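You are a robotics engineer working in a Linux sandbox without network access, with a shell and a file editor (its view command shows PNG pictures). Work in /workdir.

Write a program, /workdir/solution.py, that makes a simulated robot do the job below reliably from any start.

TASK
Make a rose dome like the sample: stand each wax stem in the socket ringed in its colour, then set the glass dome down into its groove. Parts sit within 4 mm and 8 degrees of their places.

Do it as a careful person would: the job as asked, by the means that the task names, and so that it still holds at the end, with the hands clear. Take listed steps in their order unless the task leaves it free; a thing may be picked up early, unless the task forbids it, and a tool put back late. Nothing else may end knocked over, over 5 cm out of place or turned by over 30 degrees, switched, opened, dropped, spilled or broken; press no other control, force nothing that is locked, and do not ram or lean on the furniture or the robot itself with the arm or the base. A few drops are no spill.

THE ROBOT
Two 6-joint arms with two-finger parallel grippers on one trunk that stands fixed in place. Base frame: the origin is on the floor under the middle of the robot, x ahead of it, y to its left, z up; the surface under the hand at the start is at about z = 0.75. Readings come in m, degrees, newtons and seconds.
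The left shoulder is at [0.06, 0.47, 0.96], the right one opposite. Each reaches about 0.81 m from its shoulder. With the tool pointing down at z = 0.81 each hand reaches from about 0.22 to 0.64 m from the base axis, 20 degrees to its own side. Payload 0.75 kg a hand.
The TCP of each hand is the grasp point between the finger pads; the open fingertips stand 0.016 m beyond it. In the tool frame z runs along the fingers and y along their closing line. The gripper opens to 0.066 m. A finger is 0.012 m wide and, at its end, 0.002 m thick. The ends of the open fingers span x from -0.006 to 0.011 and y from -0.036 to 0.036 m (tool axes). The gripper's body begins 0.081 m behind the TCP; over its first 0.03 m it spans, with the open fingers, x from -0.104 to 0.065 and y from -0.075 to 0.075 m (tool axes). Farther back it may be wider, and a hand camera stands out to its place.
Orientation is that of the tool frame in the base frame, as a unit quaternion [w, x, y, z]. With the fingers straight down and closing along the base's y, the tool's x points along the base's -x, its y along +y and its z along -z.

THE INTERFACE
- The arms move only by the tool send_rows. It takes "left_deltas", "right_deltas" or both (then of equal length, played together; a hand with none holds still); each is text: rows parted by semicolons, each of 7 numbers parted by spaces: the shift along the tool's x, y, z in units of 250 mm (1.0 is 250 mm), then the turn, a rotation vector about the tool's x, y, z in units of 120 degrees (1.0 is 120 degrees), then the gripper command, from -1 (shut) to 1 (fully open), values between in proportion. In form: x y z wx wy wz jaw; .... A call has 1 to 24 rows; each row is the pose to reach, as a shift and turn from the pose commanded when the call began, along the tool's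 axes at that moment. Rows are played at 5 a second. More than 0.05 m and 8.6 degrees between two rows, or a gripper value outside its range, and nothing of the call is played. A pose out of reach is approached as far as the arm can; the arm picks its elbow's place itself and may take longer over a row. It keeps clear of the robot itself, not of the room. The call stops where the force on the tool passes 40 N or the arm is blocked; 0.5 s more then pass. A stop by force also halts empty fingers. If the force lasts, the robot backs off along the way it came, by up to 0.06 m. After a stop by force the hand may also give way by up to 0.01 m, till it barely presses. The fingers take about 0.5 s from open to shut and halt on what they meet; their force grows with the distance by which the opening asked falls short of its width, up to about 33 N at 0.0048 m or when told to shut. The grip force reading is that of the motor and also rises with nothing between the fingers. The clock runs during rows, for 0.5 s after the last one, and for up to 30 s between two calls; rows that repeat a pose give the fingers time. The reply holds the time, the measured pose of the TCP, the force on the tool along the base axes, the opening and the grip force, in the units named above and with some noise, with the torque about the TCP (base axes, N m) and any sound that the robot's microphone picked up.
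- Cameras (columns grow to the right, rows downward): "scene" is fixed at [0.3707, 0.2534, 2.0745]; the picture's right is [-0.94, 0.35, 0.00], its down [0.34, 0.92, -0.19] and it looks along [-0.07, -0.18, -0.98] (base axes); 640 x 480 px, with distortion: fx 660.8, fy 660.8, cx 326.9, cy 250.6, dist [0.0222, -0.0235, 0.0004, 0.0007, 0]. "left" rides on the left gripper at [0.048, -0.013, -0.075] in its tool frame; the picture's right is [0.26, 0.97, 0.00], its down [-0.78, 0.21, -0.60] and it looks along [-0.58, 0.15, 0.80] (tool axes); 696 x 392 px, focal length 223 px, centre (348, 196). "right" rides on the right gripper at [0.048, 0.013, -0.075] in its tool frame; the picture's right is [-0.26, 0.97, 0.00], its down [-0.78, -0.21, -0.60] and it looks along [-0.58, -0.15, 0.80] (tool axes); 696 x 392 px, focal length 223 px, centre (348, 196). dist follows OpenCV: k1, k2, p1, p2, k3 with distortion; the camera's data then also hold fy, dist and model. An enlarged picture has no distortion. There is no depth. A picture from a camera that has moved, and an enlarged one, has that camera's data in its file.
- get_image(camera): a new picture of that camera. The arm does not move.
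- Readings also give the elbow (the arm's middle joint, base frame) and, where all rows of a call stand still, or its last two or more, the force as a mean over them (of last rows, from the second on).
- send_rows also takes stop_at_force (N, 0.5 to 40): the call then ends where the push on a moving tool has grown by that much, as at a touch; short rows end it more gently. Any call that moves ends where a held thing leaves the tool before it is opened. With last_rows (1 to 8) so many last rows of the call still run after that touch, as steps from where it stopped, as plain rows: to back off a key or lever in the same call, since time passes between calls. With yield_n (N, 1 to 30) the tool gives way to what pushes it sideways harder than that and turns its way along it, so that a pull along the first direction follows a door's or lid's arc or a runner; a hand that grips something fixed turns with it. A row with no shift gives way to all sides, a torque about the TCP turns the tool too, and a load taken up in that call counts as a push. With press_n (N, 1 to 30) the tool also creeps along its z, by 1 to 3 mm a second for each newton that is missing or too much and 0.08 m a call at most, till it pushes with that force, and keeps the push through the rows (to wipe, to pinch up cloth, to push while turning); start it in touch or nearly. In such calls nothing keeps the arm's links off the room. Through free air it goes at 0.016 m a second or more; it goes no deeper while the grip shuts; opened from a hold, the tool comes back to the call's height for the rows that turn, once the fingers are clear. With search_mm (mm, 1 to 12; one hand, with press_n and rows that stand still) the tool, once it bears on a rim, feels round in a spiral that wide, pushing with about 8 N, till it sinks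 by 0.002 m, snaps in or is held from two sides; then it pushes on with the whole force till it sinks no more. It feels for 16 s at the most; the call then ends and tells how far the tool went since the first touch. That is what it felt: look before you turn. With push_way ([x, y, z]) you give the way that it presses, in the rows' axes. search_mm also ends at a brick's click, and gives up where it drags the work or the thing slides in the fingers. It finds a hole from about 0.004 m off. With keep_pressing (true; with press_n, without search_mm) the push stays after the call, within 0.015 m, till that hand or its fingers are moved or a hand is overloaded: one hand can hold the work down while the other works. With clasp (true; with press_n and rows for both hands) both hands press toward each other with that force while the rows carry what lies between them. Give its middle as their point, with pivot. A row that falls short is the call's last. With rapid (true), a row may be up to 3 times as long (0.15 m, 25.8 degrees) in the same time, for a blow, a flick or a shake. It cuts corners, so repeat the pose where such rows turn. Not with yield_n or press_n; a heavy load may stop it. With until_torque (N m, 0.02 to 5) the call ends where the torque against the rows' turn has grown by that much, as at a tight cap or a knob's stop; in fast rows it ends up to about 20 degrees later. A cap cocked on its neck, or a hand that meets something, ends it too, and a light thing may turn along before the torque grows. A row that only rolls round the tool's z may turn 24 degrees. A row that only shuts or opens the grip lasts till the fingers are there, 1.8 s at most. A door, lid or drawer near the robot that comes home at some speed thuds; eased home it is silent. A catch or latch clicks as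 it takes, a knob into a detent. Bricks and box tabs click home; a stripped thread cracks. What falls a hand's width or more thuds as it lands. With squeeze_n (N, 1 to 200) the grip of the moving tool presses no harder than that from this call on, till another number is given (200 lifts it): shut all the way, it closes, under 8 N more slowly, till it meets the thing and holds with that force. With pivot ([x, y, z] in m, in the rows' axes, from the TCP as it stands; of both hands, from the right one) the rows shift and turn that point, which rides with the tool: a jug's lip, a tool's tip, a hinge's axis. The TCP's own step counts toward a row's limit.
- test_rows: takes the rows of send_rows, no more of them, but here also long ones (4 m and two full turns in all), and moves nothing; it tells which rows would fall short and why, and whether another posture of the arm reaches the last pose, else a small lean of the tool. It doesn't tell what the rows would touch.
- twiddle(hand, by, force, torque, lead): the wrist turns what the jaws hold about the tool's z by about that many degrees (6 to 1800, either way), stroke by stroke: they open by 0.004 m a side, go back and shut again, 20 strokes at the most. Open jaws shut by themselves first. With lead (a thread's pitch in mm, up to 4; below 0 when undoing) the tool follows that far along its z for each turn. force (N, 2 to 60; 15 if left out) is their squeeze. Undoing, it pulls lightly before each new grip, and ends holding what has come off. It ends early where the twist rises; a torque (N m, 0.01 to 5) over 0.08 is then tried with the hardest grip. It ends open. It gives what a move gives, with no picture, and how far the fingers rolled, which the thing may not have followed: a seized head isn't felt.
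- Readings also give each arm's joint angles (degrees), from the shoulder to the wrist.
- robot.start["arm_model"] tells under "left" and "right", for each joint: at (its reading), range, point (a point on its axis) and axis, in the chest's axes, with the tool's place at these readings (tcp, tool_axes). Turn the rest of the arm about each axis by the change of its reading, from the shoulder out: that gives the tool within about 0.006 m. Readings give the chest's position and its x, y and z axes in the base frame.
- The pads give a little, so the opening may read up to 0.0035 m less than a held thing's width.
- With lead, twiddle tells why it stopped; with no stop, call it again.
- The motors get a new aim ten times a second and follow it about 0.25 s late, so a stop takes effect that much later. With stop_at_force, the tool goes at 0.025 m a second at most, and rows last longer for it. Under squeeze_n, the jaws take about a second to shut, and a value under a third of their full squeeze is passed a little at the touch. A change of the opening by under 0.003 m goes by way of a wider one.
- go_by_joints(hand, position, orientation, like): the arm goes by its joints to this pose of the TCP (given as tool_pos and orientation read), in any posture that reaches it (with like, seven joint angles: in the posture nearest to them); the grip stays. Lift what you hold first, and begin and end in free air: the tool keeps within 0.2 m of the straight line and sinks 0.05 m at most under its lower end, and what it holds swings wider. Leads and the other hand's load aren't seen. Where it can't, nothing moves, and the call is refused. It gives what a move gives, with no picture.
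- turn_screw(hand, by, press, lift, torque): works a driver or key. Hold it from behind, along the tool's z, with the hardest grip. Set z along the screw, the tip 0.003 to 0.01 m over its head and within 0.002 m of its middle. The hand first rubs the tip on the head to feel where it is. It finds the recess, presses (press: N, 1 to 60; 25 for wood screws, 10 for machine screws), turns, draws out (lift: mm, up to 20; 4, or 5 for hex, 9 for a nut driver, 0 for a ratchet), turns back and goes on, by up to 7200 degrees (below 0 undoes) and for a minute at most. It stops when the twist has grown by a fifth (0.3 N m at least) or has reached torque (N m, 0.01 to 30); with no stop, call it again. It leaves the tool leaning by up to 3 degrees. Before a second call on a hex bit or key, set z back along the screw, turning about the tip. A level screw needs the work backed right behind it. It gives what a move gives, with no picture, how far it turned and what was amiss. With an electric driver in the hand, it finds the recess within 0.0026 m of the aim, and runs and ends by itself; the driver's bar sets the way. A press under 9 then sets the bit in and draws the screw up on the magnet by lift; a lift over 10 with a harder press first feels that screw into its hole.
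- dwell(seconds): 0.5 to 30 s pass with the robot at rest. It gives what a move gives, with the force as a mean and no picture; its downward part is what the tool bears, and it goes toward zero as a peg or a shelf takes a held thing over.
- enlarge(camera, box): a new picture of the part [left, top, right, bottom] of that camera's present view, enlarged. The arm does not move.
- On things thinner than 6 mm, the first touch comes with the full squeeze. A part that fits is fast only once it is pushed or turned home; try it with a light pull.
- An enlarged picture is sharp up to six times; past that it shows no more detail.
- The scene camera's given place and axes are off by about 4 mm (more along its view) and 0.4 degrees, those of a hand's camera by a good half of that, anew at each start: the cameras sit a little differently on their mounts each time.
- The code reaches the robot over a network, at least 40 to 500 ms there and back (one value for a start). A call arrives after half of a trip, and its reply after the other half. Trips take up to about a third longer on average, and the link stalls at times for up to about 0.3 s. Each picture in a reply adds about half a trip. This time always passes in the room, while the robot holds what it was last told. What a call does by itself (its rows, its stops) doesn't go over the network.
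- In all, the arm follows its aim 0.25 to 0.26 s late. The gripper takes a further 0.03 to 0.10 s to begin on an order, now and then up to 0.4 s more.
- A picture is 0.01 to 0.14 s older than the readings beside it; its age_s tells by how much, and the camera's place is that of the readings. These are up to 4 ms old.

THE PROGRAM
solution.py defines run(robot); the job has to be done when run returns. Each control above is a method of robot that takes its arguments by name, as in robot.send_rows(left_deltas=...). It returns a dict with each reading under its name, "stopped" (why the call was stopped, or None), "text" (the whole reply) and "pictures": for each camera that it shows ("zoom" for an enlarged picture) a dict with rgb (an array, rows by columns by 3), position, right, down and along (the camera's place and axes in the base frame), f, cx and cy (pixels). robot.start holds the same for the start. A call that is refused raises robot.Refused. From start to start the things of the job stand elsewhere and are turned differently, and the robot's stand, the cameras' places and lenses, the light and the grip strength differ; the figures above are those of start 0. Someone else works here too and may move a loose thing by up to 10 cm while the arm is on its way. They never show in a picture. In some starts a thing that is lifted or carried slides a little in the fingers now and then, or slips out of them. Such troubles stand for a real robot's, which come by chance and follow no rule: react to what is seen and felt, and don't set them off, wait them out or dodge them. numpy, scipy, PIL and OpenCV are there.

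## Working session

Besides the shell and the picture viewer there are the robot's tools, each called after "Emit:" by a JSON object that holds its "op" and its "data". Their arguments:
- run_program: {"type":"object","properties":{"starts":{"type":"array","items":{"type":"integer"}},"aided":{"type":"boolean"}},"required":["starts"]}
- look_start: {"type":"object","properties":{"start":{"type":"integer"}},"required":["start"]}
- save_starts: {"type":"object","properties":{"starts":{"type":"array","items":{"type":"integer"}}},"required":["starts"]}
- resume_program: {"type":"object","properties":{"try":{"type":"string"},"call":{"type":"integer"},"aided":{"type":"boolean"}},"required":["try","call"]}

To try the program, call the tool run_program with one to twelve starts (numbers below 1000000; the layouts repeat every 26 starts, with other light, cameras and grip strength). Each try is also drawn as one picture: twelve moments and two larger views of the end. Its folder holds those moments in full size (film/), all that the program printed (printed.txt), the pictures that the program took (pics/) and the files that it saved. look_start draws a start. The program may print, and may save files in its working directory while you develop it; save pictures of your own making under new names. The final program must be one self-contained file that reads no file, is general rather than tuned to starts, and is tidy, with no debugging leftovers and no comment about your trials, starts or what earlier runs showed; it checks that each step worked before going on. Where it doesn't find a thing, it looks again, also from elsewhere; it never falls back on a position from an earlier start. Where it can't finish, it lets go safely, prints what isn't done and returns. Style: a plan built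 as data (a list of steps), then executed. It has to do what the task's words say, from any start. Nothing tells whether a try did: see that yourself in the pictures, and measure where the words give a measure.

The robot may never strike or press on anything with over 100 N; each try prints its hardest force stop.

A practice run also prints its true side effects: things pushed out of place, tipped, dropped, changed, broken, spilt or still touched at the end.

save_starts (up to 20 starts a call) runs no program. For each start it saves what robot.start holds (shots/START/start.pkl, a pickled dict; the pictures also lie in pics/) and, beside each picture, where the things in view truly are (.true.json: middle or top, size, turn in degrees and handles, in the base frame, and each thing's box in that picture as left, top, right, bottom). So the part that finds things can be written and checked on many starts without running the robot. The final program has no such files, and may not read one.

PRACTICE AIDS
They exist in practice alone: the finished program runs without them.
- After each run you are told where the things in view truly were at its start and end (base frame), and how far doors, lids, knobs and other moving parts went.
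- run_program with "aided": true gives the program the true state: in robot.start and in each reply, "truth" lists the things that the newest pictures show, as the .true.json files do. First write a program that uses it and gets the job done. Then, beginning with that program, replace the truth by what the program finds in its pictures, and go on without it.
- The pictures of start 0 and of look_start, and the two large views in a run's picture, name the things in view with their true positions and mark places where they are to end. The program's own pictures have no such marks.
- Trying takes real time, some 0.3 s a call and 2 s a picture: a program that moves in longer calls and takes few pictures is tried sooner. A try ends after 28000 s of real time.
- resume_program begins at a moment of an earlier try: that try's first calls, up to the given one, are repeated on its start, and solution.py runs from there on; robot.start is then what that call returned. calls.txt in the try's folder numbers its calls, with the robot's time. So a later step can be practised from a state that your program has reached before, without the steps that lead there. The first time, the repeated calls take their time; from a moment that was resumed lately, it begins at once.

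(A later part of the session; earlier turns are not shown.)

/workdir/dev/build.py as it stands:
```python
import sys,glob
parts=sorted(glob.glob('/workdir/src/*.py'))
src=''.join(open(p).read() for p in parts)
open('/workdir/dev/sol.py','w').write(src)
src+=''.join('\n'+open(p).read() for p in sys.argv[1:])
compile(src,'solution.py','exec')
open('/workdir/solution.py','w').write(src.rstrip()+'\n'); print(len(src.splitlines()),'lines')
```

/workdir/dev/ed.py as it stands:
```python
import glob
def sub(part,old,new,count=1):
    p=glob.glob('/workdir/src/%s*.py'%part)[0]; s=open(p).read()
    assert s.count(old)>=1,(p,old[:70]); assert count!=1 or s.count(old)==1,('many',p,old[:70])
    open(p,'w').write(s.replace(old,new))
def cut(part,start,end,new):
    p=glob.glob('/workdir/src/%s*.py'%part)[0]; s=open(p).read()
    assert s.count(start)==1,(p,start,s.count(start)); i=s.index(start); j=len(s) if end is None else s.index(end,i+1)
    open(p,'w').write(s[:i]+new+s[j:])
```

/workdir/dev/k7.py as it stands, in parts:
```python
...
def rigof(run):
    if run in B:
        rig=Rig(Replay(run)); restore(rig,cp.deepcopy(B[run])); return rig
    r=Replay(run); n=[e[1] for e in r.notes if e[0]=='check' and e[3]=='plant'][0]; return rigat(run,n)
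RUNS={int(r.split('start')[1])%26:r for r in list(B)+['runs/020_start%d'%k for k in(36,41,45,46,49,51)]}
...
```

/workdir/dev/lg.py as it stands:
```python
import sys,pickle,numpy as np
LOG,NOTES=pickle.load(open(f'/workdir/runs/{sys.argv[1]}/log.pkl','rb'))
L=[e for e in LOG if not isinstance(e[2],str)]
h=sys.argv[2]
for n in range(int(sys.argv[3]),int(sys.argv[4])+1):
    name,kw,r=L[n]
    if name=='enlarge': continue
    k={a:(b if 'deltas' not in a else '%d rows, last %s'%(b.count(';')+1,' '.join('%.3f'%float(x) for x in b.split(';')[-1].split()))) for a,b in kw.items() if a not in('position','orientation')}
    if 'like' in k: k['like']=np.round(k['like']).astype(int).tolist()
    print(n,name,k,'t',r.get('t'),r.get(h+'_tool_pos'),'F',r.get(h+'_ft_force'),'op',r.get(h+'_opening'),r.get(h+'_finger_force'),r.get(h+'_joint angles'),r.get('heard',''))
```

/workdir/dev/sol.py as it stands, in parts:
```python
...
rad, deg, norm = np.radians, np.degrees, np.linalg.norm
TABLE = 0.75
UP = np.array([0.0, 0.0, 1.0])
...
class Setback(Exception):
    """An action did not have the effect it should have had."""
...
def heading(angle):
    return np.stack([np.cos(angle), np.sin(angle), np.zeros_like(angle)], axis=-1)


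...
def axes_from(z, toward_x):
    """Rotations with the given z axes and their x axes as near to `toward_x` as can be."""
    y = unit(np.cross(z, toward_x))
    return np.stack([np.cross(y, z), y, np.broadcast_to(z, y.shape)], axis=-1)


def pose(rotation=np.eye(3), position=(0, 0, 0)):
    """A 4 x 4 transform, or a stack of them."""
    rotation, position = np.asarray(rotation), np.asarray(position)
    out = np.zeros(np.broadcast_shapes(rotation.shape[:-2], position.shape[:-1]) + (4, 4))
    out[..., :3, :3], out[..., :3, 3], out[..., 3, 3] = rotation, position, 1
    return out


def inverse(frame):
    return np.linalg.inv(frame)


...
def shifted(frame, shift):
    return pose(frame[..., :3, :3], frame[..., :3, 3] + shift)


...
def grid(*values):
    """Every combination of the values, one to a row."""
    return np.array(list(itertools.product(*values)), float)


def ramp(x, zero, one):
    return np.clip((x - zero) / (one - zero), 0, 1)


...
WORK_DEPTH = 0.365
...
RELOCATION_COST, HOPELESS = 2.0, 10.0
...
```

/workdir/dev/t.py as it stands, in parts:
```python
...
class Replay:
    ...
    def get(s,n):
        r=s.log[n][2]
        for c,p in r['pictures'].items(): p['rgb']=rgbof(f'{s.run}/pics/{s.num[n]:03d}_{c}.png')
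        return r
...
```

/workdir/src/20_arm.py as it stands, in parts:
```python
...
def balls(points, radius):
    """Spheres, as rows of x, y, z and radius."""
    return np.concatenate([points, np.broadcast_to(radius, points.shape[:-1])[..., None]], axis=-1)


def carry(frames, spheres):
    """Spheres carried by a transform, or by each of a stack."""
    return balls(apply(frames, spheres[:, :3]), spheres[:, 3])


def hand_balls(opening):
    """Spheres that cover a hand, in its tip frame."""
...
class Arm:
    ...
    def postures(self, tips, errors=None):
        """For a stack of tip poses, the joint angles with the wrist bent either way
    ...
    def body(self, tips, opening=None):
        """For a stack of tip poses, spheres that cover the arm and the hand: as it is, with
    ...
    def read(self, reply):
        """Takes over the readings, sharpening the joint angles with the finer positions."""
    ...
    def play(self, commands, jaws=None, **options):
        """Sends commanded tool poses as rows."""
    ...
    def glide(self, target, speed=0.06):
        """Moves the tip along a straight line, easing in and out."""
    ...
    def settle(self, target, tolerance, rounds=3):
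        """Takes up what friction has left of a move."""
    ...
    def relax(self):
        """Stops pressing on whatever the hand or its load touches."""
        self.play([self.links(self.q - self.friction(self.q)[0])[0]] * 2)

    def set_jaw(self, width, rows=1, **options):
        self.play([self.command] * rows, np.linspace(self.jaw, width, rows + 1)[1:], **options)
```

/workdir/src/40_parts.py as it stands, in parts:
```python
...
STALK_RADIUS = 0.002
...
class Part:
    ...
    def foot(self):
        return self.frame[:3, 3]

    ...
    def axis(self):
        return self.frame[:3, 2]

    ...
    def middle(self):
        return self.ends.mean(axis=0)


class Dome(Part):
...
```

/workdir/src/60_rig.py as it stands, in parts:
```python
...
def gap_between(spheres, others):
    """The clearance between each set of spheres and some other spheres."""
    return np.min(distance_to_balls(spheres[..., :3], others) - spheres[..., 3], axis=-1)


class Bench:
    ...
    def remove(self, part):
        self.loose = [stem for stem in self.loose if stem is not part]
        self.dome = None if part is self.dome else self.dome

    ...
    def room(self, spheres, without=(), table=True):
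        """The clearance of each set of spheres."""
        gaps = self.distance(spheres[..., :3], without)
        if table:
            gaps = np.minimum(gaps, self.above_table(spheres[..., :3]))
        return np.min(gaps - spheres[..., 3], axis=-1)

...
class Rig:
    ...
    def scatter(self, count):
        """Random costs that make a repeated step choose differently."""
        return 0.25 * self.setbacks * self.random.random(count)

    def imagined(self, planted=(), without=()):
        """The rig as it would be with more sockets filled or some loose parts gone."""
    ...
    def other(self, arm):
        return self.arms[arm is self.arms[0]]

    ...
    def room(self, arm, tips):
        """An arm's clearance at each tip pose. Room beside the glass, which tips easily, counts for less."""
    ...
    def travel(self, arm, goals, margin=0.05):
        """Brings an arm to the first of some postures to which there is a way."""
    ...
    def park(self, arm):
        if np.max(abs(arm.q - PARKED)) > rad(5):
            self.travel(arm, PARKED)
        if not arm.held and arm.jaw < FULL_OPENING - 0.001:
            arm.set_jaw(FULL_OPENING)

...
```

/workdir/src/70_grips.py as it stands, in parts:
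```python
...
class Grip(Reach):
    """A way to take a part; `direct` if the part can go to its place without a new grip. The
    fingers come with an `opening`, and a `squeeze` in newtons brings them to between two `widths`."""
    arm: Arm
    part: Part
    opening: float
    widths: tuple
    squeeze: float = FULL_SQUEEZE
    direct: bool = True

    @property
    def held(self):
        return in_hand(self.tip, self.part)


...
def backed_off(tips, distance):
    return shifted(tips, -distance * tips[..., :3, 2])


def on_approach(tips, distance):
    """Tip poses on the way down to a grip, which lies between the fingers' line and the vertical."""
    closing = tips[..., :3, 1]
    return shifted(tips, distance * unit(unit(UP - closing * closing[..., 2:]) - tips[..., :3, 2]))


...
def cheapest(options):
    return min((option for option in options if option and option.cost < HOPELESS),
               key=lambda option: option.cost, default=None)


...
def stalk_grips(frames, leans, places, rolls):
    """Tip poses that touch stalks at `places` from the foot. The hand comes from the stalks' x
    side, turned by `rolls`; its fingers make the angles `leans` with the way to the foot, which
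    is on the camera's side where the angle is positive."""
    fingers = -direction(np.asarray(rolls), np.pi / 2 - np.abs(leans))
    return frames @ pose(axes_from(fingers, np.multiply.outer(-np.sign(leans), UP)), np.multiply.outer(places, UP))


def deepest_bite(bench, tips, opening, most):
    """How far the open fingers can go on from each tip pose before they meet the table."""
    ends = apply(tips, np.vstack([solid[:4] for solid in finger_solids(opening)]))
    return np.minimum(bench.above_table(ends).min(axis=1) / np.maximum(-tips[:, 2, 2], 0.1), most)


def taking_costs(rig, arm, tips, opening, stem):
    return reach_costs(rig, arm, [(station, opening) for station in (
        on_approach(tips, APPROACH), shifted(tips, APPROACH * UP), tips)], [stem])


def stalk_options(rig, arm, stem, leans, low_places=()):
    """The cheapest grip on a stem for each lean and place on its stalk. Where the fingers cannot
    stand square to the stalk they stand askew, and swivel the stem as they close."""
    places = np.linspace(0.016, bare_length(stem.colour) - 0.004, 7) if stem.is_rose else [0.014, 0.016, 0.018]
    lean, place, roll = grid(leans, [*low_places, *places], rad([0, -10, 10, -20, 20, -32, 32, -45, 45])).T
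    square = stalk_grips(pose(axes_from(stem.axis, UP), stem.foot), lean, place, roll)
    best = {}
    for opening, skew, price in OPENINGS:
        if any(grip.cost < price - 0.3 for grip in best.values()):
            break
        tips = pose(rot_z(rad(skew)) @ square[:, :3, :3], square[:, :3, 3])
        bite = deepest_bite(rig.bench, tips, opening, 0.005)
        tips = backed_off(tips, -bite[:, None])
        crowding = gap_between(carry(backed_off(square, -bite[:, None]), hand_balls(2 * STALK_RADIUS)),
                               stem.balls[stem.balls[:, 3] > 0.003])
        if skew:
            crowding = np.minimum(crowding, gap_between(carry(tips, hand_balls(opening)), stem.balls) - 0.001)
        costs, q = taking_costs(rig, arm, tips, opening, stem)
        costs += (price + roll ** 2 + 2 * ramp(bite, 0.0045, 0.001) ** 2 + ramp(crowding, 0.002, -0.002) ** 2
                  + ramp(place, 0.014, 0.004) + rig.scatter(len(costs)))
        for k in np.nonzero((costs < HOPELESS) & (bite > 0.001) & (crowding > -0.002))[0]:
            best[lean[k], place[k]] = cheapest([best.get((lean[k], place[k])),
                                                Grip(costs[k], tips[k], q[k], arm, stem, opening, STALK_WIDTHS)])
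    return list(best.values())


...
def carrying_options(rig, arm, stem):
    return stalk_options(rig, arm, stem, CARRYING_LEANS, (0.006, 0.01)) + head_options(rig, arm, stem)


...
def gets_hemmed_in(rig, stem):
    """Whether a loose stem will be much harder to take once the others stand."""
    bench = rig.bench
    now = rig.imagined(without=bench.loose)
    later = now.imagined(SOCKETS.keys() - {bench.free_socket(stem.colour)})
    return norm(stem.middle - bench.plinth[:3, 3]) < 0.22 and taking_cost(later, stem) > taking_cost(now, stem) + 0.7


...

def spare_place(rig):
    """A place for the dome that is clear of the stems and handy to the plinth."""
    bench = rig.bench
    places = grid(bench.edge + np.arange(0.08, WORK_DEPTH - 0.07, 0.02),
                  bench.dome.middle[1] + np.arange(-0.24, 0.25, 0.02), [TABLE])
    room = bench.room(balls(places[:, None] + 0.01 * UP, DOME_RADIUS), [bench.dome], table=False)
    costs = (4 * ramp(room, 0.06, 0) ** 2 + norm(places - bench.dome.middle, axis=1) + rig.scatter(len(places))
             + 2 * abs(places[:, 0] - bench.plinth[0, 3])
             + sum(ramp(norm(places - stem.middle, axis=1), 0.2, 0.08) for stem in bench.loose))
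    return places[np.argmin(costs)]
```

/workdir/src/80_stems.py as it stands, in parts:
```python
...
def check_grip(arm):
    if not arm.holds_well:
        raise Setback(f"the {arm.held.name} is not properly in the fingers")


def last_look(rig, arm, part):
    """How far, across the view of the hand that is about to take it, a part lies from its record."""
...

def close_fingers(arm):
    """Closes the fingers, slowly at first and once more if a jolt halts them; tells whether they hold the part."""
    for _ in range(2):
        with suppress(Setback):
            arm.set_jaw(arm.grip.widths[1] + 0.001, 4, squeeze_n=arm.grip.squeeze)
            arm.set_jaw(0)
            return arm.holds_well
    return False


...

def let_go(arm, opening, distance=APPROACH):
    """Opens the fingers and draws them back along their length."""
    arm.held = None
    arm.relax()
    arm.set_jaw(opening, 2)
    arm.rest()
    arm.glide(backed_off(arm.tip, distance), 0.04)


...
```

```bash
cd /workdir; cat > dev/picks.py <<'EOF'
import glob,re,sys
rows=[]
for f in sorted(sum((glob.glob(f'/workdir/runs/{p}_*/trace.txt') for p in sys.argv[1:]),[])):
    L=open(f).read().splitlines()
    for i,l in enumerate(L):
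        m=re.search(r'^\[(\d+).* pick (\w+) stem (\w+) (\w+)( HEAD)? cost ([\d.]+) open (\d+) lean (-?\d+) place ([\d.-]+) bite ([\d.-]+).*roll (-?\d+)',l)
        if m:
            out=next((x for x in L[i+1:] if ' held ' in x or 'setback' in x),'')
            rows.append((abs(int(m[11])),f.split('/')[3],m[1],m[2],m[3],m[5] or '','cost',m[6],'open',m[7],'lean',m[8],'bite',m[10],out.split(']')[-1][:70]))
ok=0
for r in sorted(rows):
    if r[0]>15 or 'setback' in r[-1] or r[5] or r[9] not in('16',): print(*r)
    else: ok+=1
print(ok,'plain ok')
EOF
python3 dev/picks.py 017 019 020; cat > /tmp/y2.py <<'EOF'
__name__='x'
exec(open('/workdir/dev/k7.py').read())
np.set_printoptions(precision=1)
rig=rigof(RUNS[8]); b=rig.bench; arm=rig.arms[0]
stem=max((s for s in b.loose if s.colour=='green'),key=lambda s:s.foot[0])
lean, skew = rad(grid([-38,-43,-46], range(6, 37, 6))).T
tips = stalk_grips(pose(axes_from(heading(np.arctan2(*stem.axis[1::-1]) + skew), UP), stem.head),lean, 0 * lean, 0 * lean)
tips=backed_off(tips,-.008)
for i in range(len(tips)):
    S=[t[i:i+1] for t in (on_approach(tips,.04),shifted(tips,.04*UP),tips)]
    print(deg(lean[i]).round(),deg(skew[i]).round(),[deg(arm.postures(t)[0,0,2:5]) for t in S],[round(1000*b.room(arm.body(t,.038),[stem],False)[0]) for t in S])
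EOF
python3 /tmp/y2.py | sed 's/array//g'
```

```text
0 017_start0 120 green direct  cost 1.13 open 22 lean 66 bite 3.1    held lean 66 place 17.8 bite 2.9 y 0.0 0.0028
0 017_start0 195 green direct  cost 1.05 open 22 lean 66 bite 4.0    held lean 66 place 17.1 bite 3.7 y 0.0 0.0025
0 017_start0 335 pink direct  cost 0.00 open 22 lean 66 bite 5.0    held lean 66 place 37.2 bite 5.6 y -0.0 0.0025
0 017_start0 408 green direct  cost 1.10 open 22 lean 66 bite 3.7    held lean 66 place 17.8 bite 4.0 y -0.0 0.0027
0 017_start0 520 yellow direct  cost 1.59 open 22 lean 54 bite 2.8    held lean 54 place 21.2 bite 3.2 y 0.0 0.0028
0 017_start0 591 yellow direct  cost 1.74 open 22 lean 54 bite 3.3    held lean 54 place 20.2 bite 3.0 y 0.0 0.0028
0 017_start0 663 yellow direct  cost 2.52 open 15 lean 54 bite 3.7    held lean 54 place 19.8 bite -0.7 y -0.0 0.0023
0 017_start1 114 green direct  cost 1.32 open 22 lean 66 bite 4.5    held lean 66 place 17.5 bite 4.4 y -0.0 0.003
0 017_start1 233 green direct  cost 1.98 open 22 lean 66 bite 3.6    held lean 66 place 17.3 bite 3.3 y -0.0 0.0028
0 017_start1 375 pink CARRY  cost 2.31 open 22 lean 85 bite 4.8    held lean 85 place 29.6 bite 3.3 y 0.0 0.0028
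0 017_start1 410 pink direct  cost 0.02 open 22 lean 72 bite 4.4    held lean 72 place 30.9 bite 4.1 y 0.0 0.0028
0 017_start1 526 red direct  cost 0.26 open 22 lean 72 bite 5.0    held lean 72 place 69.2 bite 6.6 y -0.0 0.0026
0 017_start1 596 yellow CARRY  cost 3.11 open 22 lean 85 bite 5.0    held lean 85 place 15.5 bite 3.5 y -0.0 0.0029
0 017_start1 628 yellow direct  cost 1.57 open 22 lean 54 bite 3.4    held lean 54 place 17.1 bite 2.1 y -0.0 0.0029
0 017_start1 729 yellow direct  cost 1.96 open 22 lean 54 bite 3.9    held lean 54 place 20.7 bite 3.7 y -0.0 0.0029
0 017_start1 805 yellow direct  cost 2.19 open 22 lean 54 bite 3.6    held lean 54 place 16.9 bite 3.1 y 0.0 0.0029
0 017_start12 119 green direct  cost 1.03 open 22 lean 66 bite 4.3    held lean 66 place 16.0 bite 3.3 y -0.0 0.0029
0 017_start12 265 red direct  cost 0.26 open 22 lean 72 bite 5.0    held lean 72 place 69.7 bite 6.5 y 0.0 0.003
0 017_start12 382 pink direct  cost 0.00 open 22 lean 54 bite 4.7    held lean 54 place 36.6 bite 1.6 y -0.0 0.0029
0 017_start12 455 green direct  cost 1.07 open 22 lean 66 bite 3.3    held lean 66 place 17.5 bite 1.3 y -0.0 0.0029
0 017_start12 600 yellow direct  cost 1.45 open 22 lean 54 bite 3.9    held lean 54 place 19.7 bite 2.4 y -0.0 0.003
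0 017_start12 675 yellow direct  cost 2.17 open 22 lean 54 bite 3.9    held lean 54 place 19.5 bite 2.0 y -0.0 0.003
0 017_start13 116 green direct  cost 1.70 open 22 lean 66 bite 3.4    held lean 66 place 19.1 bite 2.8 y -0.0 0.0027
0 017_start13 191 green CARRY  cost 2.55 open 22 lean 85 bite 4.4    held lean 85 place 15.7 bite 4.5 y -0.0 0.0027
0 017_start13 228 green direct  cost 1.01 open 22 lean 66 bite 4.1    held lean 66 place 15.9 bite 3.9 y 0.0 0.0027
0 017_start13 301 green CARRY  cost 2.34 open 22 lean 85 bite 4.5    held lean 85 place 16.6 bite 4.6 y 0.0 0.0023
0 017_start13 334 green direct  cost 1.21 open 22 lean 66 bite 3.0    held lean 66 place 18.5 bite 3.1 y 0.0 0.0027
0 017_start13 408 pink CARRY  cost 2.83 open 22 lean 115 bite 5.0    held lean 115 place 43.3 bite 6.1 y 0.0 0.0027
0 017_start13 447 pink direct  cost 0.02 open 22 lean 66 bite 4.4    held lean 66 place 24.2 bite 4.1 y -0.0 0.0023
0 017_start13 629 yellow direct  cost 1.53 open 22 lean 54 bite 3.3    held lean 54 place 19.8 bite 3.1 y 0.0 0.0027
0 017_start14 114 green direct  cost 1.01 open 22 lean 66 bite 3.7    held lean 66 place 15.6 bite 3.2 y 0.0 0.0029
0 017_start14 183 green direct  cost 1.01 open 22 lean 66 bite 4.0    held lean 66 place 18.1 bite 4.2 y 0.0 0.0029
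0 017_start14 255 red direct  cost 0.27 open 22 lean 54 bite 5.0    held lean 54 place 56.7 bite 4.0 y -0.0 0.0025
0 017_start14 324 pink direct  cost 0.00 open 22 lean 54 bite 5.0    held lean 54 place 37.6 bite 4.7 y -0.0 0.0029
0 017_start14 394 green direct  cost 1.29 open 22 lean 66 bite 3.0    held lean 66 place 18.8 bite 2.5 y -0.0 0.0029
0 017_start14 541 yellow direct  cost 2.24 open 22 lean 54 bite 4.3    held lean 54 place 20.1 bite 3.8 y 0.0 0.0029
0 017_start18 115 green direct  cost 1.08 open 22 lean 66 bite 3.9    held lean 66 place 17.2 bite 4.6 y 0.0 0.0025
0 017_start18 188 green direct  cost 1.87 open 22 lean 66 bite 3.0    held lean 66 place 17.0 bite 3.4 y 0.0 0.0027
0 017_start18 333 pink CARRY  cost 2.07 open 22 lean 100 bite 5.0    held lean 100 place 37.7 bite 5.1 y -0.0 0.0025
0 017_start18 369 pink direct  cost 0.00 open 22 lean 66 bite 4.8    held lean 66 place 37.5 bite 4.7 y -0.0 0.0027
0 017_start18 515 yellow CARRY  cost 3.68 open 22 lean 85 bite 5.0    held lean 85 place 29.2 bite 5.5 y 0.0 0.0027
0 017_start18 551 yellow direct  cost 1.91 open 22 lean 54 bite 3.6    held lean 54 place 20.7 bite 4.0 y -0.0 0.0023
0 017_start18 620 yellow direct  cost 2.17 open 22 lean 54 bite 2.7    held lean 54 place 20.5 bite 3.2 y -0.0 0.0027
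0 017_start18 694 yellow direct  cost 2.17 open 22 lean 54 bite 3.1    held lean 54 place 19.1 bite 3.0 y -0.0 0.0023
0 017_start22 121 green direct  cost 1.02 open 22 lean 66 bite 3.7    held lean 66 place 17.1 bite 3.4 y 0.0 0.0029
0 017_start22 201 green direct  cost 1.43 open 22 lean 66 bite 3.6    held lean 66 place 16.9 bite 3.0 y -0.0 0.0029
0 017_start22 453 yellow direct  cost 1.62 open 22 lean 54 bite 4.0    held lean 54 place 19.7 bite 2.8 y 0.0 0.0024
0 017_start22 523 yellow direct  cost 2.01 open 22 lean 54 bite 3.5    held lean 54 place 16.8 bite 2.2 y -0.0 0.0022
0 017_start22 594 yellow direct  cost 1.97 open 15 lean 54 bite 3.5    held lean 54 place 20.5 bite 2.2 y 0.0 0.0029
0 017_start6 118 green direct  cost 1.01 open 22 lean 66 bite 4.0    held lean 66 place 16.1 bite 2.8 y 0.0 0.0028
0 017_start6 190 green direct  cost 1.01 open 22 lean 66 bite 3.9    held lean 66 place 16.4 bite 2.9 y -0.0 0.0028
0 017_start6 262 red direct  cost 0.23 open 22 lean 54 bite 5.0    held lean 54 place 55.1 bite 3.1 y 0.0 0.0025
0 017_start6 334 pink direct  cost 0.00 open 22 lean 54 bite 5.0    held lean 54 place 37.8 bite 4.3 y -0.0 0.0025
0 017_start6 471 green direct  cost 1.49 open 22 lean 66 bite 3.4    held lean 66 place 17.7 bite 3.1 y -0.0 0.0028
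0 017_start6 621 yellow direct  cost 1.64 open 22 lean 54 bite 3.5    held lean 54 place 16.2 bite 2.4 y -0.0 0.0028
0 017_start6 696 yellow direct  cost 1.71 open 22 lean 54 bite 3.3    held lean 54 place 16.4 bite 2.1 y -0.0 0.0028
0 019_start29 549 yellow direct  cost 1.85 open 11 lean 60 bite 5.0    held lean 60 place 19.1 bite 7.1 y 0.0 0.0023
0 019_start33 394 green direct  cost 5.27 open 11 lean 66 bite 3.9    held lean 66 place 19.0 bite 2.9 y 0.0 0.0027
9 020_start31 412 green CARRY  cost 4.72 open 17 lean -50 bite 5.0    held lean -50 place 6.6 bite 7.7 y 0.0 0.0029
10 017_start1 195 green direct  cost 2.40 open 22 lean 66 bite 2.4    setback: the fingers did not close on the green stem as they should
10 017_start1 485 red CARRY  cost 2.43 open 22 lean 115 bite 5.0    held lean 115 place 65.4 bite 6.0 y 0.0 0.0029
10 017_start12 190 green direct  cost 2.94 open 15 lean 54 bite 1.5    held lean 54 place 15.5 bite -1.1 y 0.0 0.0026
10 017_start12 529 yellow direct  cost 1.97 open 15 lean 54 bite 2.3    held lean 54 place 20.4 bite 0.5 y -0.0 0.0029
10 017_start13 522 red direct  cost 1.37 open 22 lean 54 bite 5.0    held lean 54 place 59.1 bite 4.9 y 0.0 0.0027
10 017_start13 593 yellow CARRY  cost 3.37 open 22 lean -70 bite 4.4    held lean -70 place 26.7 bite 4.0 y 0.0 0.0027
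10 017_start14 468 yellow direct  cost 2.00 open 22 lean 54 bite 3.1    held lean 54 place 22.6 bite 1.9 y -0.0 0.0025
10 017_start18 259 red direct  cost 0.29 open 22 lean 72 bite 5.0    held lean 72 place 69.0 bite 5.7 y -0.0 0.0027
10 017_start22 346 green direct  cost 2.22 open 15 lean 66 bite 2.1    setback: the fingers did not close on the green stem as they should
10 017_start22 381 green direct  cost 2.09 open 15 lean 66 bite 2.6    held lean 66 place 17.7 bite 1.6 y 0.0 0.0029
10 019_start42 113 green direct  cost 4.18 open 11 lean 60 bite 1.2    held lean 60 place 19.8 bite 2.0 y 0.0 0.0027
10 019_start47 449 green CARRY  cost 6.58 open 11 lean 55 bite 1.0    setback: there is no free way for the left arm
10 019_start47 475 green direct  cost 4.65 open 11 lean 54 bite 1.1    setback: there is no free way for the left arm
10 019_start47 499 green direct  cost 4.54 open 11 lean 54 bite 1.2    setback: there is no free way for the left arm
10 019_start47 523 green direct  cost 4.88 open 11 lean 54 bite 1.3    setback: there is no free way for the left arm
10 019_start47 547 green CARRY  cost 7.90 open 11 lean -55 bite 1.1    setback: there is no free way for the left arm
10 019_start47 571 green direct  cost 5.99 open 11 lean 54 bite 1.1    setback: there is no free way for the left arm
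10 020_start31 344 pink direct  cost 2.00 open 24 lean 71 bite 3.0    held lean 71 place 37.8 bite 2.9 y 0.0 0.0026
10 020_start36 337 pink direct  cost 2.25 open 24 lean 72 bite 3.9    held lean 72 place 37.2 bite 2.3 y 0.0 0.003
10 020_start39 159 green direct  cost 1.56 open 16 lean 66 bite 2.3    setback: the left arm was stopped in row 1 (left hand): the force o
10 020_start42 121 green direct  cost 3.96 open 11 lean 60 bite 1.2    held lean 60 place 19.6 bite 1.5 y 0.0 0.0031
10 020_start47 394 pink direct  cost 2.81 open 24 lean 66 bite 5.0    setback: the fingers did not close on the pink stem as they should
20 017_start0 264 red direct  cost 0.69 open 22 lean 72 bite 3.7    held lean 72 place 58.9 bite 2.9 y 0.0 0.0028
20 017_start0 484 yellow CARRY  cost 4.14 open 15 lean 85 bite 3.6    held lean 85 place 32.4 bite 3.4 y 0.0 0.0025
20 017_start1 304 green direct  cost 2.31 open 10 lean 66 bite 2.5    held lean 66 place 18.3 bite 1.9 y -0.0 0.0029
20 017_start12 344 pink CARRY  cost 2.33 open 22 lean -100 bite 4.0    held lean -100 place 49.0 bite 2.7 y 0.0 0.003
20 017_start18 440 green direct  cost 2.47 open 10 lean 66 bite 2.5    held lean 66 place 20.0 bite 2.5 y -0.0 0.0027
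20 017_start22 274 red direct  cost 0.47 open 22 lean 72 bite 5.0    held lean 72 place 68.6 bite 4.1 y 0.0 0.0026
20 017_start6 548 yellow direct  cost 1.90 open 15 lean 54 bite 3.3    held lean 54 place 21.9 bite 1.0 y 0.0 0.0022
20 019_start29 288 red direct  cost 1.37 open 16 lean 66 bite 4.7    held lean 66 place 58.6 bite 3.6 y 0.0 0.0023
20 019_start29 362 pink direct  cost 0.38 open 16 lean 66 bite 3.9    held lean 66 place 42.4 bite 2.1 y 0.0 0.0027
20 019_start37 193 green direct  cost 3.43 open 11 lean 66 bite 1.0    held lean 66 place 19.3 bite 1.5 y 0.0 0.0032
20 019_start37 530 yellow direct  cost 1.96 open 11 lean 54 bite 2.9    held lean 54 place 22.8 bite 2.8 y 0.0 0.0024
20 019_start43 185 green direct  cost 2.28 open 11 lean 66 bite 2.0    held lean 66 place 18.6 bite 0.9 y 0.0 0.0029
20 019_start43 327 pink direct  cost 1.16 open 16 lean 72 bite 3.3    held lean 72 place 43.1 bite 2.1 y 0.0 0.0029
20 019_start50 448 green CARRY  cost 4.21 open 11 lean -85 bite 2.0    held lean -85 place 18.1 bite 2.0 y 0.0 0.0028
20 020_start26 286 red direct  cost 1.52 open 16 lean 66 bite 5.0    held lean 66 place 58.7 bite 4.7 y 0.0 0.0027
20 020_start31 522 yellow direct  cost 2.73 open 11 lean 54 bite 1.3    held lean 54 place 23.7 bite 0.8 y 0.0 0.0029
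20 020_start41 274 red direct  cost 0.52 open 16 lean 54 bite 4.8    held lean 54 place 59.8 bite 4.8 y 0.0 0.0025
20 020_start47 117 green direct  cost 2.06 open 11 lean 66 bite 2.6    held lean 66 place 17.8 bite 1.7 y 0.0 0.0028
20 020_start49 332 red direct  cost 1.09 open 11 lean 54 bite 3.6    held lean 54 place 59.0 bite 3.8 y 0.0 0.0029
20 020_start51 234 green CARRY  cost 4.34 open 11 lean -85 bite 2.2    held lean -85 place 18.9 bite 1.9 y 0.0 0.0026
31 017_start6 406 green direct  cost 2.63 open 10 lean 66 bite 2.5    held lean 66 place 20.2 bite 1.3 y -0.0 0.0027
31 019_start35 196 green direct  cost 2.85 open 11 lean 66 bite 1.3    held lean 66 place 16.7 bite 0.1 y 0.0 0.0028
31 020_start26 508 yellow CARRY  cost 4.54 open 11 lean -85 bite 3.0    held lean -85 place 33.2 bite 2.9 y 0.0 0.0027
31 020_start45 368 pink direct  cost 0.68 open 16 lean 66 bite 5.0    held lean 66 place 23.9 bite 7.4 y 0.0 0.0023
32 019_start30 272 red direct  cost 1.54 open 16 lean 66 bite 5.0    held lean 66 place 59.1 bite 4.0 y 0.0 0.003
32 019_start30 348 pink CARRY  cost 2.51 open 16 lean -85 bite 4.6    held lean -85 place 50.4 bite 4.8 y 0.0 0.003
32 019_start42 327 red direct  cost 1.64 open 16 lean 66 bite 3.3    held lean 66 place 58.4 bite 2.1 y 0.0 0.0027
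32 019_start47 265 red direct  cost 1.17 open 16 lean 60 bite 3.3    held lean 60 place 55.9 bite 1.0 y 0.0 0.0028
32 020_start42 275 red direct  cost 1.53 open 16 lean 66 bite 4.6    held lean 66 place 58.0 bite 3.2 y 0.0 0.0027
44 020_start46 498 yellow CARRY  cost 5.00 open 11 lean -85 bite 2.7    setback: the fingers did not close on the yellow stem as they shoul
117 plain ok
-38.0 6.0 [([57.5, 47.5, 16. ]), ([48.7, 37.3, 19.6]), ([nan, nan, nan])] [3, -10, -15]
-38.0 12.0 [([59.2, 30.9, 11.1]), ([50.5, 22.4, 15.6]), ([nan, nan, nan])] [0, -13, -23]
-38.0 18.0 [([59.7, -1. ,  9.3]), ([50.9,  0.4, 14.3]), ([49. , -0.3, 11.3])] [-5, -18, -23]
-38.0 24.0 [([ 58.9, -29.9,  12. ]), ([ 50.2, -20.5,  16.3]), ([nan, nan, nan])] [-9, -22, -23]
-38.0 30.0 [([ 56.9, -43.5,  17.4]), ([ 48. , -33.6,  20.9]), ([nan, nan, nan])] [-15, -25, -25]
-38.0 36.0 [([ 53.6, -48.6,  23.9]), ([ 44.4, -40.2,  26.9]), ([nan, nan, nan])] [-20, -29, -30]
-43.0 6.0 [([51.1, 29.6, 23.4]), ([41.4, 24.8, 28.1]), ([nan, nan, nan])] [1, -12, -14]
-43.0 12.0 [([52.8, 17.2, 20.1]), ([43.4, 14.2, 25.1]), ([nan, nan, nan])] [-3, -16, -16]
-43.0 18.0 [([53.3,  1.1, 19.1]), ([43.9,  1.5, 24.2]), ([nan, nan, nan])] [-8, -20, -20]
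-43.0 24.0 [([ 52.5, -14.4,  20.7]), ([ 43.1, -10.9,  25.6]), ([nan, nan, nan])] [-13, -24, -24]
-43.0 30.0 [([ 50.5, -25.7,  24.5]), ([ 40.7, -20.7,  29.1]), ([nan, nan, nan])] [-19, -26, -31]
-43.0 36.0 [([ 46.9, -32.6,  29.8]), ([nan, nan, nan]), ([nan, nan, nan])] [-24, -30, -38]
-46.0 6.0 [([46.2, 23.3, 28.9]), ([nan, nan, nan]), ([nan, nan, nan])] [-1, -14, -14]
-46.0 12.0 [([48.1, 13.4, 26.1]), ([37.7, 11.6, 31.6]), ([nan, nan, nan])] [-6, -18, -18]
-46.0 18.0 [([48.5,  1.6, 25.3]), ([38.3,  1.9, 30.8]), ([nan, nan, nan])] [-11, -21, -21]
-46.0 24.0 [([47.7, -9.9, 26.6]), ([37.3, -7.6, 32. ]), ([nan, nan, nan])] [-16, -25, -28]
-46.0 30.0 [([ 45.6, -19.2,  29.9]), ([nan, nan, nan]), ([nan, nan, nan])] [-21, -27, -35]
-46.0 36.0 [([ 41.8, -25.6,  34.7]), ([nan, nan, nan]), ([nan, nan, nan])] [-25, -30, -42]
```

```bash
cd /workdir; python3 - <<'EOF'
exec(open('dev/ed.py').read())
sub('70','''    fingers come with an `opening`, and a `squeeze` in newtons brings them to between two `widths`."""''','''    fingers come with an `opening` and go the last `advance` as they close; a `squeeze` in newtons
    brings them to between two `widths`."""''')
sub('70','''    squeeze: float = FULL_SQUEEZE
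''','''    squeeze: float = FULL_SQUEEZE
    advance: float = 0.0
''')
cut('70','        bite = deepest_bite(rig.bench, tips, opening, 0.005)','    return list(best.values())','''        entry, bite = (deepest_bite(rig.bench, tips, width, 0.005) for width in (opening, 0.006))
        entries, tips = (backed_off(tips, -depth[:, None]) for depth in (entry, bite))
        crowding = gap_between(carry(backed_off(square, -bite[:, None]), hand_balls(2 * STALK_RADIUS)),
                               stem.balls[stem.balls[:, 3] > 0.003])
        if skew:
            crowding = np.minimum(crowding, gap_between(carry(entries, hand_balls(opening)), stem.balls) - 0.001)
        costs, q = taking_costs(rig, arm, entries, opening, stem)
        costs += (price + 2 * roll ** 2 + 4 * abs(roll * rad(skew)) + 2 * ramp(bite, 0.0045, 0.001) ** 2
                  + ramp(crowding, 0.002, -0.002) ** 2 + ramp(place, 0.014, 0.004) + rig.scatter(len(costs)))
        for k in np.nonzero((costs < HOPELESS) & (bite > 0.001) & (crowding > -0.002))[0]:
            grip = Grip(costs[k], tips[k], q[k], arm, stem, opening, STALK_WIDTHS, advance=bite[k] - entry[k])
            best[lean[k], place[k]] = cheapest([best.get((lean[k], place[k])), grip])
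''')
sub('20','''    def set_jaw(self, width, rows=1, **options):
        self.play([self.command] * rows, np.linspace(self.jaw, width, rows + 1)[1:], **options)''','''    def set_jaw(self, width, rows=1, advance=0.0, **options):
        """Moves the fingers to an opening, and the hand by `advance` along them meanwhile."""
        shares = np.linspace(0, 1, rows + 1)[1:]
        self.play(self.command @ pose(position=np.outer(shares, advance * UP)),
                  self.jaw + shares * (width - self.jaw), **options)''')
cut('80','def close_fingers(','def let_go(','''def close_fingers(arm, grip):
    """Closes the fingers, slowly at first, and once more if a jolt halts them; tells whether they hold the part."""
    for advance in grip.advance, 0:
        with suppress(Setback):
            arm.set_jaw(grip.widths[1] + 0.001, 4, advance, squeeze_n=grip.squeeze)
            arm.relax()
            arm.set_jaw(0)
            return arm.holds_well
    return False


def pick(rig, grip, lifted):
    """Takes a part and lifts it until the tip is at a pose."""
    arm, part = grip.arm, grip.part
    rig.park(rig.other(arm))
    arm.set_jaw(grip.opening)
    rig.travel(arm, grip.posture)
    tip = shifted(grip.tip, last_look(rig, arm, part))
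    entry = backed_off(tip, grip.advance)
    arm.glide(on_approach(entry, 0.007), 0.05)
    arm.settle(on_approach(entry, 0.007), 0.0015, 2)
    arm.glide(on_approach(entry, -0.002 * part.is_lying), 0.02)
    if norm((arm.tip - entry)[:3, 3]) > 0.005:
        raise Setback(f"the fingers did not get to the {part.name}")
    arm.grip = grip
    if not close_fingers(arm, grip):
        let_go(arm, grip.opening)
        raise Setback(f"the fingers did not close on the {part.name} as they should")
    arm.held = replace(part, frame=shifted(grip.held.frame, (inverse(arm.tip) @ tip)[:3, 3] * [1, 0, 1]))
    rig.bench.remove(part)
    arm.glide(lifted)
    check_grip(arm)


''')
cut('70','def spare_place(',None,'''def spare_place(rig):
    """A place for the dome that leaves the hands their ways to the stems and to the plinth."""
    bench, free = rig.bench, rig.imagined(without=[rig.bench.dome])
    grips = [cheapest(grip for arm in rig.arms for grip in carrying_options(free, arm, stem)) for stem in bench.loose]
    ways = [grip.arm.body(grip.tip[None], grip.opening)[0] for grip in grips if grip and grip.cost > 0.5]
    places = grid(bench.edge + np.arange(0.07, WORK_DEPTH - 0.06, 0.02),
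                  bench.dome.middle[1] + np.arange(-0.24, 0.25, 0.02), [TABLE])
    domes = carry(pose(position=places), Dome(pose()).balls)
    room = free.bench.room(domes, table=False)
    stretch = cdist(places, [arm.shoulder for arm in rig.arms]).min(axis=1)
    costs = (2 * ramp(room, 0.06, 0) ** 2 + HOPELESS * (room < 0.01) + norm(places - bench.dome.middle, axis=1)
             + ramp(stretch, 0.62, 0.7) + ramp(norm(places - bench.plinth[:3, 3] + [0.05, 0, 0], axis=1), 0.2, 0.15)
             + sum(3 * ramp(gap_between(domes, way), 0.025, 0) for way in ways) + rig.scatter(len(places)))
    return places[np.argmin(costs)]
''')
EOF
export OMP_NUM_THREADS=1 OPENBLAS_NUM_THREADS=1; (python3 dev/k7.py 23 11 9 > /tmp/a0 2>&1 & python3 dev/k7.py 8 20 24 > /tmp/a1 2>&1; wait); cat /tmp/a0 /tmp/a1
```

```text
23  |rig l1.0 |lef l1.1 |red l0.8 |pin l0.2 |fro CG:Hl4.9 l1.0 |yel FAIL neither hand can get at the yellow stem 116s
11  |lef l1.3 |rig l2.4 |red l0.6 |pin l0.9 |fro r2.8 |yel l1.7 55s
 9  |rig l1.1 |lef l2.0 |red l0.9 |pin l0.1 |fro CG:l2.3 l1.0 |yel l2.0 46s
 8  |lef l1.3 |rig l2.0 |red l1.0 |pin l0.0 |fro DOME CG:r5.1 r1.0 |yel l1.8 105s
20  |rig l1.0 |lef r1.0 |red l0.3 |pin l0.0 |fro l1.1 |yel CY:l5.0 l1.8 100s
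24  |rig r1.0 |lef l1.0 |red r2.4 |pin l0.0 |fro CG:l3.5 l1.0 |yel l1.3 64s
```

```bash
cd /workdir; python3 dev/lg.py 020_start46 right 556 568 | cut -c1-220; python3 dev/lg.py 020_start47 left 400 412 | cut -c1-220;  grep -A8 "^\[394.* pick" runs/020_start47/trace.txt | cut -c1-200; grep -B6 -A8 "left the tool" runs/020_start47/trace.txt | cut -c1-200 | head -24
```

```text
557 send_rows {'right_deltas': '8 rows, last -0.012 -0.018 0.221 0.003 -0.003 -0.003 1.000'} t 889.1 [0.4407, -0.1938, 0.9201] F [0.6, 0.5, 2.1] op 0.066 0.1 [33.6, 16.8, 0.0, 96.1, 6.9, 52.7, 145.7] 
558 send_rows {'right_deltas': '3 rows, last 0.007 -0.001 -0.001 0.000 0.000 -0.003 1.000'} t 890.4 [0.4391, -0.1926, 0.917] F [-4.3, -3.4, -1.2] op 0.066 0.1 [33.9, 17.2, 0.0, 96.2, 6.9, 52.7, 144.9] 
559 send_rows {'right_deltas': '4 rows, last -0.007 -0.000 0.037 -0.000 -0.000 0.003 1.000'} t 892.0 [0.4418, -0.1905, 0.9114] F [1.2, 0.9, 2.2] op 0.066 0.1 [33.9, 18.0, 0.0, 96.2, 7.0, 51.4, 145.2] 
560 send_rows {'right_deltas': '2 rows, last 0.015 0.011 -0.030 -0.005 0.008 -0.002 1.000'} t 893.2 [0.4414, -0.1903, 0.9112] F [-0.2, 0.5, -0.4] op 0.066 0.0 [33.9, 18.0, 0.0, 96.3, 7.1, 51.4, 145.1] 
561 send_rows {'right_deltas': '4 rows, last 0.000 0.000 -0.000 -0.000 0.000 0.000 -0.203'} t 895.5 [0.4414, -0.19, 0.9115] F [-0.5, -0.6, -1.3] op 0.026 0.1 [33.9, 18.0, 0.0, 96.2, 7.3, 51.5, 144.9] 
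562 send_rows {'right_deltas': '1 rows, last 0.000 0.000 -0.000 -0.000 0.000 0.000 -1.000'} t 896.7 [0.4414, -0.19, 0.9116] F [-0.4, -0.3, -0.2] op 0.0231 32.6 [33.9, 18.0, 0.0, 96.2, 7.1, 51.5, 145.0] 
563 send_rows {'right_deltas': '14 rows, last 0.152 0.032 -0.546 0.000 -0.004 0.006 -1.000'} t 900.2 [0.4419, -0.1929, 1.0499] F [-4.4, -3.8, -7.1] op 0.0231 33.6 [33.8, 12.8, 0.0, 76.6, 5.3, 77.0, 148.7] 
564 send_rows {'right_deltas': '5 rows, last -0.056 -0.123 -0.055 -0.004 0.009 -0.002 -1.000'} t 902.0 [0.4095, -0.1921, 1.0545] F [7.7, 6.0, -0.4] op 0.0231 33.2 [36.3, 7.3, 0.0, 83.3, 5.0, 75.2, 151.4] 
565 send_rows {'right_deltas': '5 rows, last -0.055 -0.115 -0.017 0.002 0.000 0.000 -1.000'} t 903.8 [0.377, -0.1925, 1.0544] F [6.9, 5.6, -0.3] op 0.0231 33.0 [39.3, 2.2, 0.0, 89.8, 4.1, 73.3, 154.4] 
566 send_rows {'right_deltas': '24 rows, last -0.166 -0.031 0.587 0.007 -0.010 -0.001 -1.000'} t 909.4 [0.3762, -0.1915, 0.913] F [-0.3, 1.0, 0.7] op 0.0231 32.6 [39.3, 9.0, 0.0, 109.2, 5.7, 47.1, 151.2] 
567 send_rows {'right_deltas': '3 rows, last -0.004 -0.001 0.013 0.000 0.000 -0.000 -1.000'} t 910.7 [0.377, -0.1912, 0.9119] F [0.3, -0.6, 4.8] op 0.0231 32.7 [39.3, 9.1, 0.0, 109.3, 5.9, 46.7, 151.1] 
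568 send_rows {'right_deltas': '2 rows, last 0.011 0.004 -0.024 -0.003 0.005 -0.000 -1.000'} t 911.9 [0.377, -0.1912, 0.9119] F [2.9, 2.0, 2.9] op 0.0231 33.3 [39.3, 9.1, 0.0, 109.3, 5.9, 46.6, 151.1] 
400 go_by_joints {'hand': 'left', 'like': [73, 35, 0, 41, -28, 87, -49]} t 566.0 [0.3142, -0.0425, 1.0717] F [0.7, -1.9, 1.5] op 0.0241 0.0 [72.9, 34.9, 0.0, 41.8, -27.5, 86.6, -48.7] 
401 go_by_joints {'hand': 'left', 'like': [73, 61, 0, 41, -28, 87, -49]} t 567.3 [0.3112, -0.0338, 0.8157] F [-1.4, 6.5, 2.5] op 0.0241 0.1 [72.9, 61.0, 0.0, 41.1, -27.5, 87.7, -48.9] 
402 dwell {'seconds': 0.5} t 568.4 [0.3109, -0.0336, 0.814] F [-3.1, 8.3, 1.4] op 0.0241 0.1 [72.9, 61.2, 0.0, 41.1, -27.5, 87.7, -48.9] 
404 send_rows {'left_deltas': '6 rows, last -0.000 -0.004 0.145 0.001 0.002 0.002 -0.273'} t 570.4 [0.3223, -0.0266, 0.7853] F [-0.1, 0.7, 1.8] op 0.0241 0.0 [71.6, 62.2, 0.0, 44.6, -27.8, 82.7, -48.3] 
405 send_rows {'left_deltas': '5 rows, last -0.002 -0.000 0.036 0.000 -0.000 0.000 -0.273'} t 572.0 [0.3248, -0.0247, 0.7778] F [-0.9, -0.2, 4.2] op 0.0241 0.1 [71.3, 62.6, 0.0, 45.2, -27.9, 81.6, -48.0] 
406 send_rows {'left_deltas': '2 rows, last 0.006 0.017 -0.049 -0.007 -0.006 -0.003 -0.273'} t 573.0 [0.3245, -0.0244, 0.7779] F [-0.9, 3.5, -0.7] op 0.0241 0.1 [71.4, 62.7, 0.0, 45.2, -28.0, 81.8, -48.0] 
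407 send_rows {'left_deltas': '4 rows, last 0.000 0.000 0.000 -0.000 0.000 0.000 -0.818'} t 575.2 [0.3252, -0.0254, 0.7804] F [-2.6, 8.2, 0.4] op 0.0059 0.1 [71.4, 62.7, 0.0, 44.7, -28.0, 82.1, -47.9] 
408 send_rows {'left_deltas': '1 rows, last 0.000 0.000 0.000 -0.000 0.000 0.000 -1.000'} t 576.1 [0.3252, -0.0256, 0.7803] F [1.1, -4.2, -0.3] op 0.0 23.5 [71.4, 62.6, 0.0, 44.8, -28.0, 82.0, -48.3] 
409 send_rows {'left_deltas': '2 rows, last 0.003 0.005 -0.009 -0.001 0.001 0.001 -1.000'} t 577.1 [0.3249, -0.0249, 0.7789] F [3.7, -11.3, -1.6] op 0.0 23.3 [71.4, 62.6, 0.0, 45.1, -28.0, 81.8, -48.1] 
410 send_rows {'left_deltas': '2 rows, last 0.000 0.000 0.000 0.000 0.000 0.000 -0.273'} t 578.5 [0.3251, -0.0249, 0.779] F [1.4, -4.1, -1.4] op 0.0241 0.1 [71.4, 62.6, 0.0, 45.1, -28.1, 81.8, -48.0] 
411 dwell {'seconds': 0.5} t 579.6 [0.3251, -0.025, 0.7792] F [2.1, -4.3, -1.5] op 0.0241 0.2 [71.4, 62.6, 0.0, 45.1, -28.1, 81.8, -48.0] 
412 send_rows {'left_deltas': '7 rows, last 0.014 0.012 -0.194 -0.006 -0.005 -0.006 -0.273'} t 581.6 [0.3109, -0.0338, 0.8142] F [0.7, 0.7, -3.8] op 0.0241 0.0 [73.0, 60.6, 0.0, 42.1, -27.7, 86.8, -48.7] 
[394 554]  pick pink stem direct left cost 2.81 open 24 lean 66 place 22.5 bite 5.0 y 0.0 roll 10 q [ 73  61  41 -27  87 -49]
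[404 570]       glide [-0.2 -0.7  1.7] 
[404 570]       settle [-0.2 -0.7  1.7] 
[405 572]       glide [-1.1 -1.1  2.2] 
[412 582]       glide [ 1.   0.8 -0.7] 
[412 582]   setback: the fingers did not close on the pink stem as they should
[412 582] CLEAR_HANDS
[417 587]       glide [ 0.9  0.4 -0.1] 
[422 594] PLANT pink rose
[130 174]   held lean 66 place 17.8 bite 1.7 y 0.0 0.0028
[131 176] REFUSED go_by_joints it found no way there; nothing moved
[143 202]     plinth left [-0.2  0.1  0.4] -0.1 [0.  0.  1.  1.  1.  1.  0.5]
[149 206]     plinth right [-0.2 -0.5  0.4] 0.2 [1.  1.  0.9 1.  1.  1.  1. ]
[149 206]    measure green stem d [-0.   0.5 -0.7] 1.2 z 58.7 [1. 1. 1. 0.]
[149 206]   sighted True lean 67 place 18.1 bite 0.8 y -0.2 foot [23.4 -2.2 30.5] tilt [-0.   1.2]
[150 209] STOPPED stopped in row 8 (right hand): the held thing left the tool; the commanded pose is now the measured one
[150 209]   setback: the right arm was stopped in row 8 (right hand): the held thing left the tool; the commanded pose is now the measured one
[150 209] CLEAR_HANDS
[160 223] REFUSED go_by_joints it found no way there; nothing moved
[164 228] PLANT left sprig
[170 230] survey [399.2 -27.5] dome [ 341.3 -224.6] [('r', 271, 123), ('y', 313, 297), ('p', 306, -41), ('g', 537, 54), ('g', 274, 220), ('g', 536, 4)]
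[170 230] LOCATE
[181 245]    measure green stem d [ 0.4  0.3 -0.2] 1.2 z 1.8 [1. 1. 1. 1.]
[181 245]    measure green stem d [ 0.7 -0.8 -0.2] 1.0 z 1.8 [1.  0.8 1.  1. ]
[181 245]  pick green stem direct left cost 2.20 open 16 lean 66 place 18.0 bite 2.1 y 0.0 roll 10 q [  44   56   50  -13   61 -107]
```

```bash
cd /workdir; python3 - <<'EOF'
exec(open('dev/ed.py').read())
sub('70','now = rig.imagined(without=bench.loose)','now = rig.imagined(without=[*bench.loose, bench.dome])')
EOF
python3 dev/build.py dev/hook.py
```

```text
2340 lines
```

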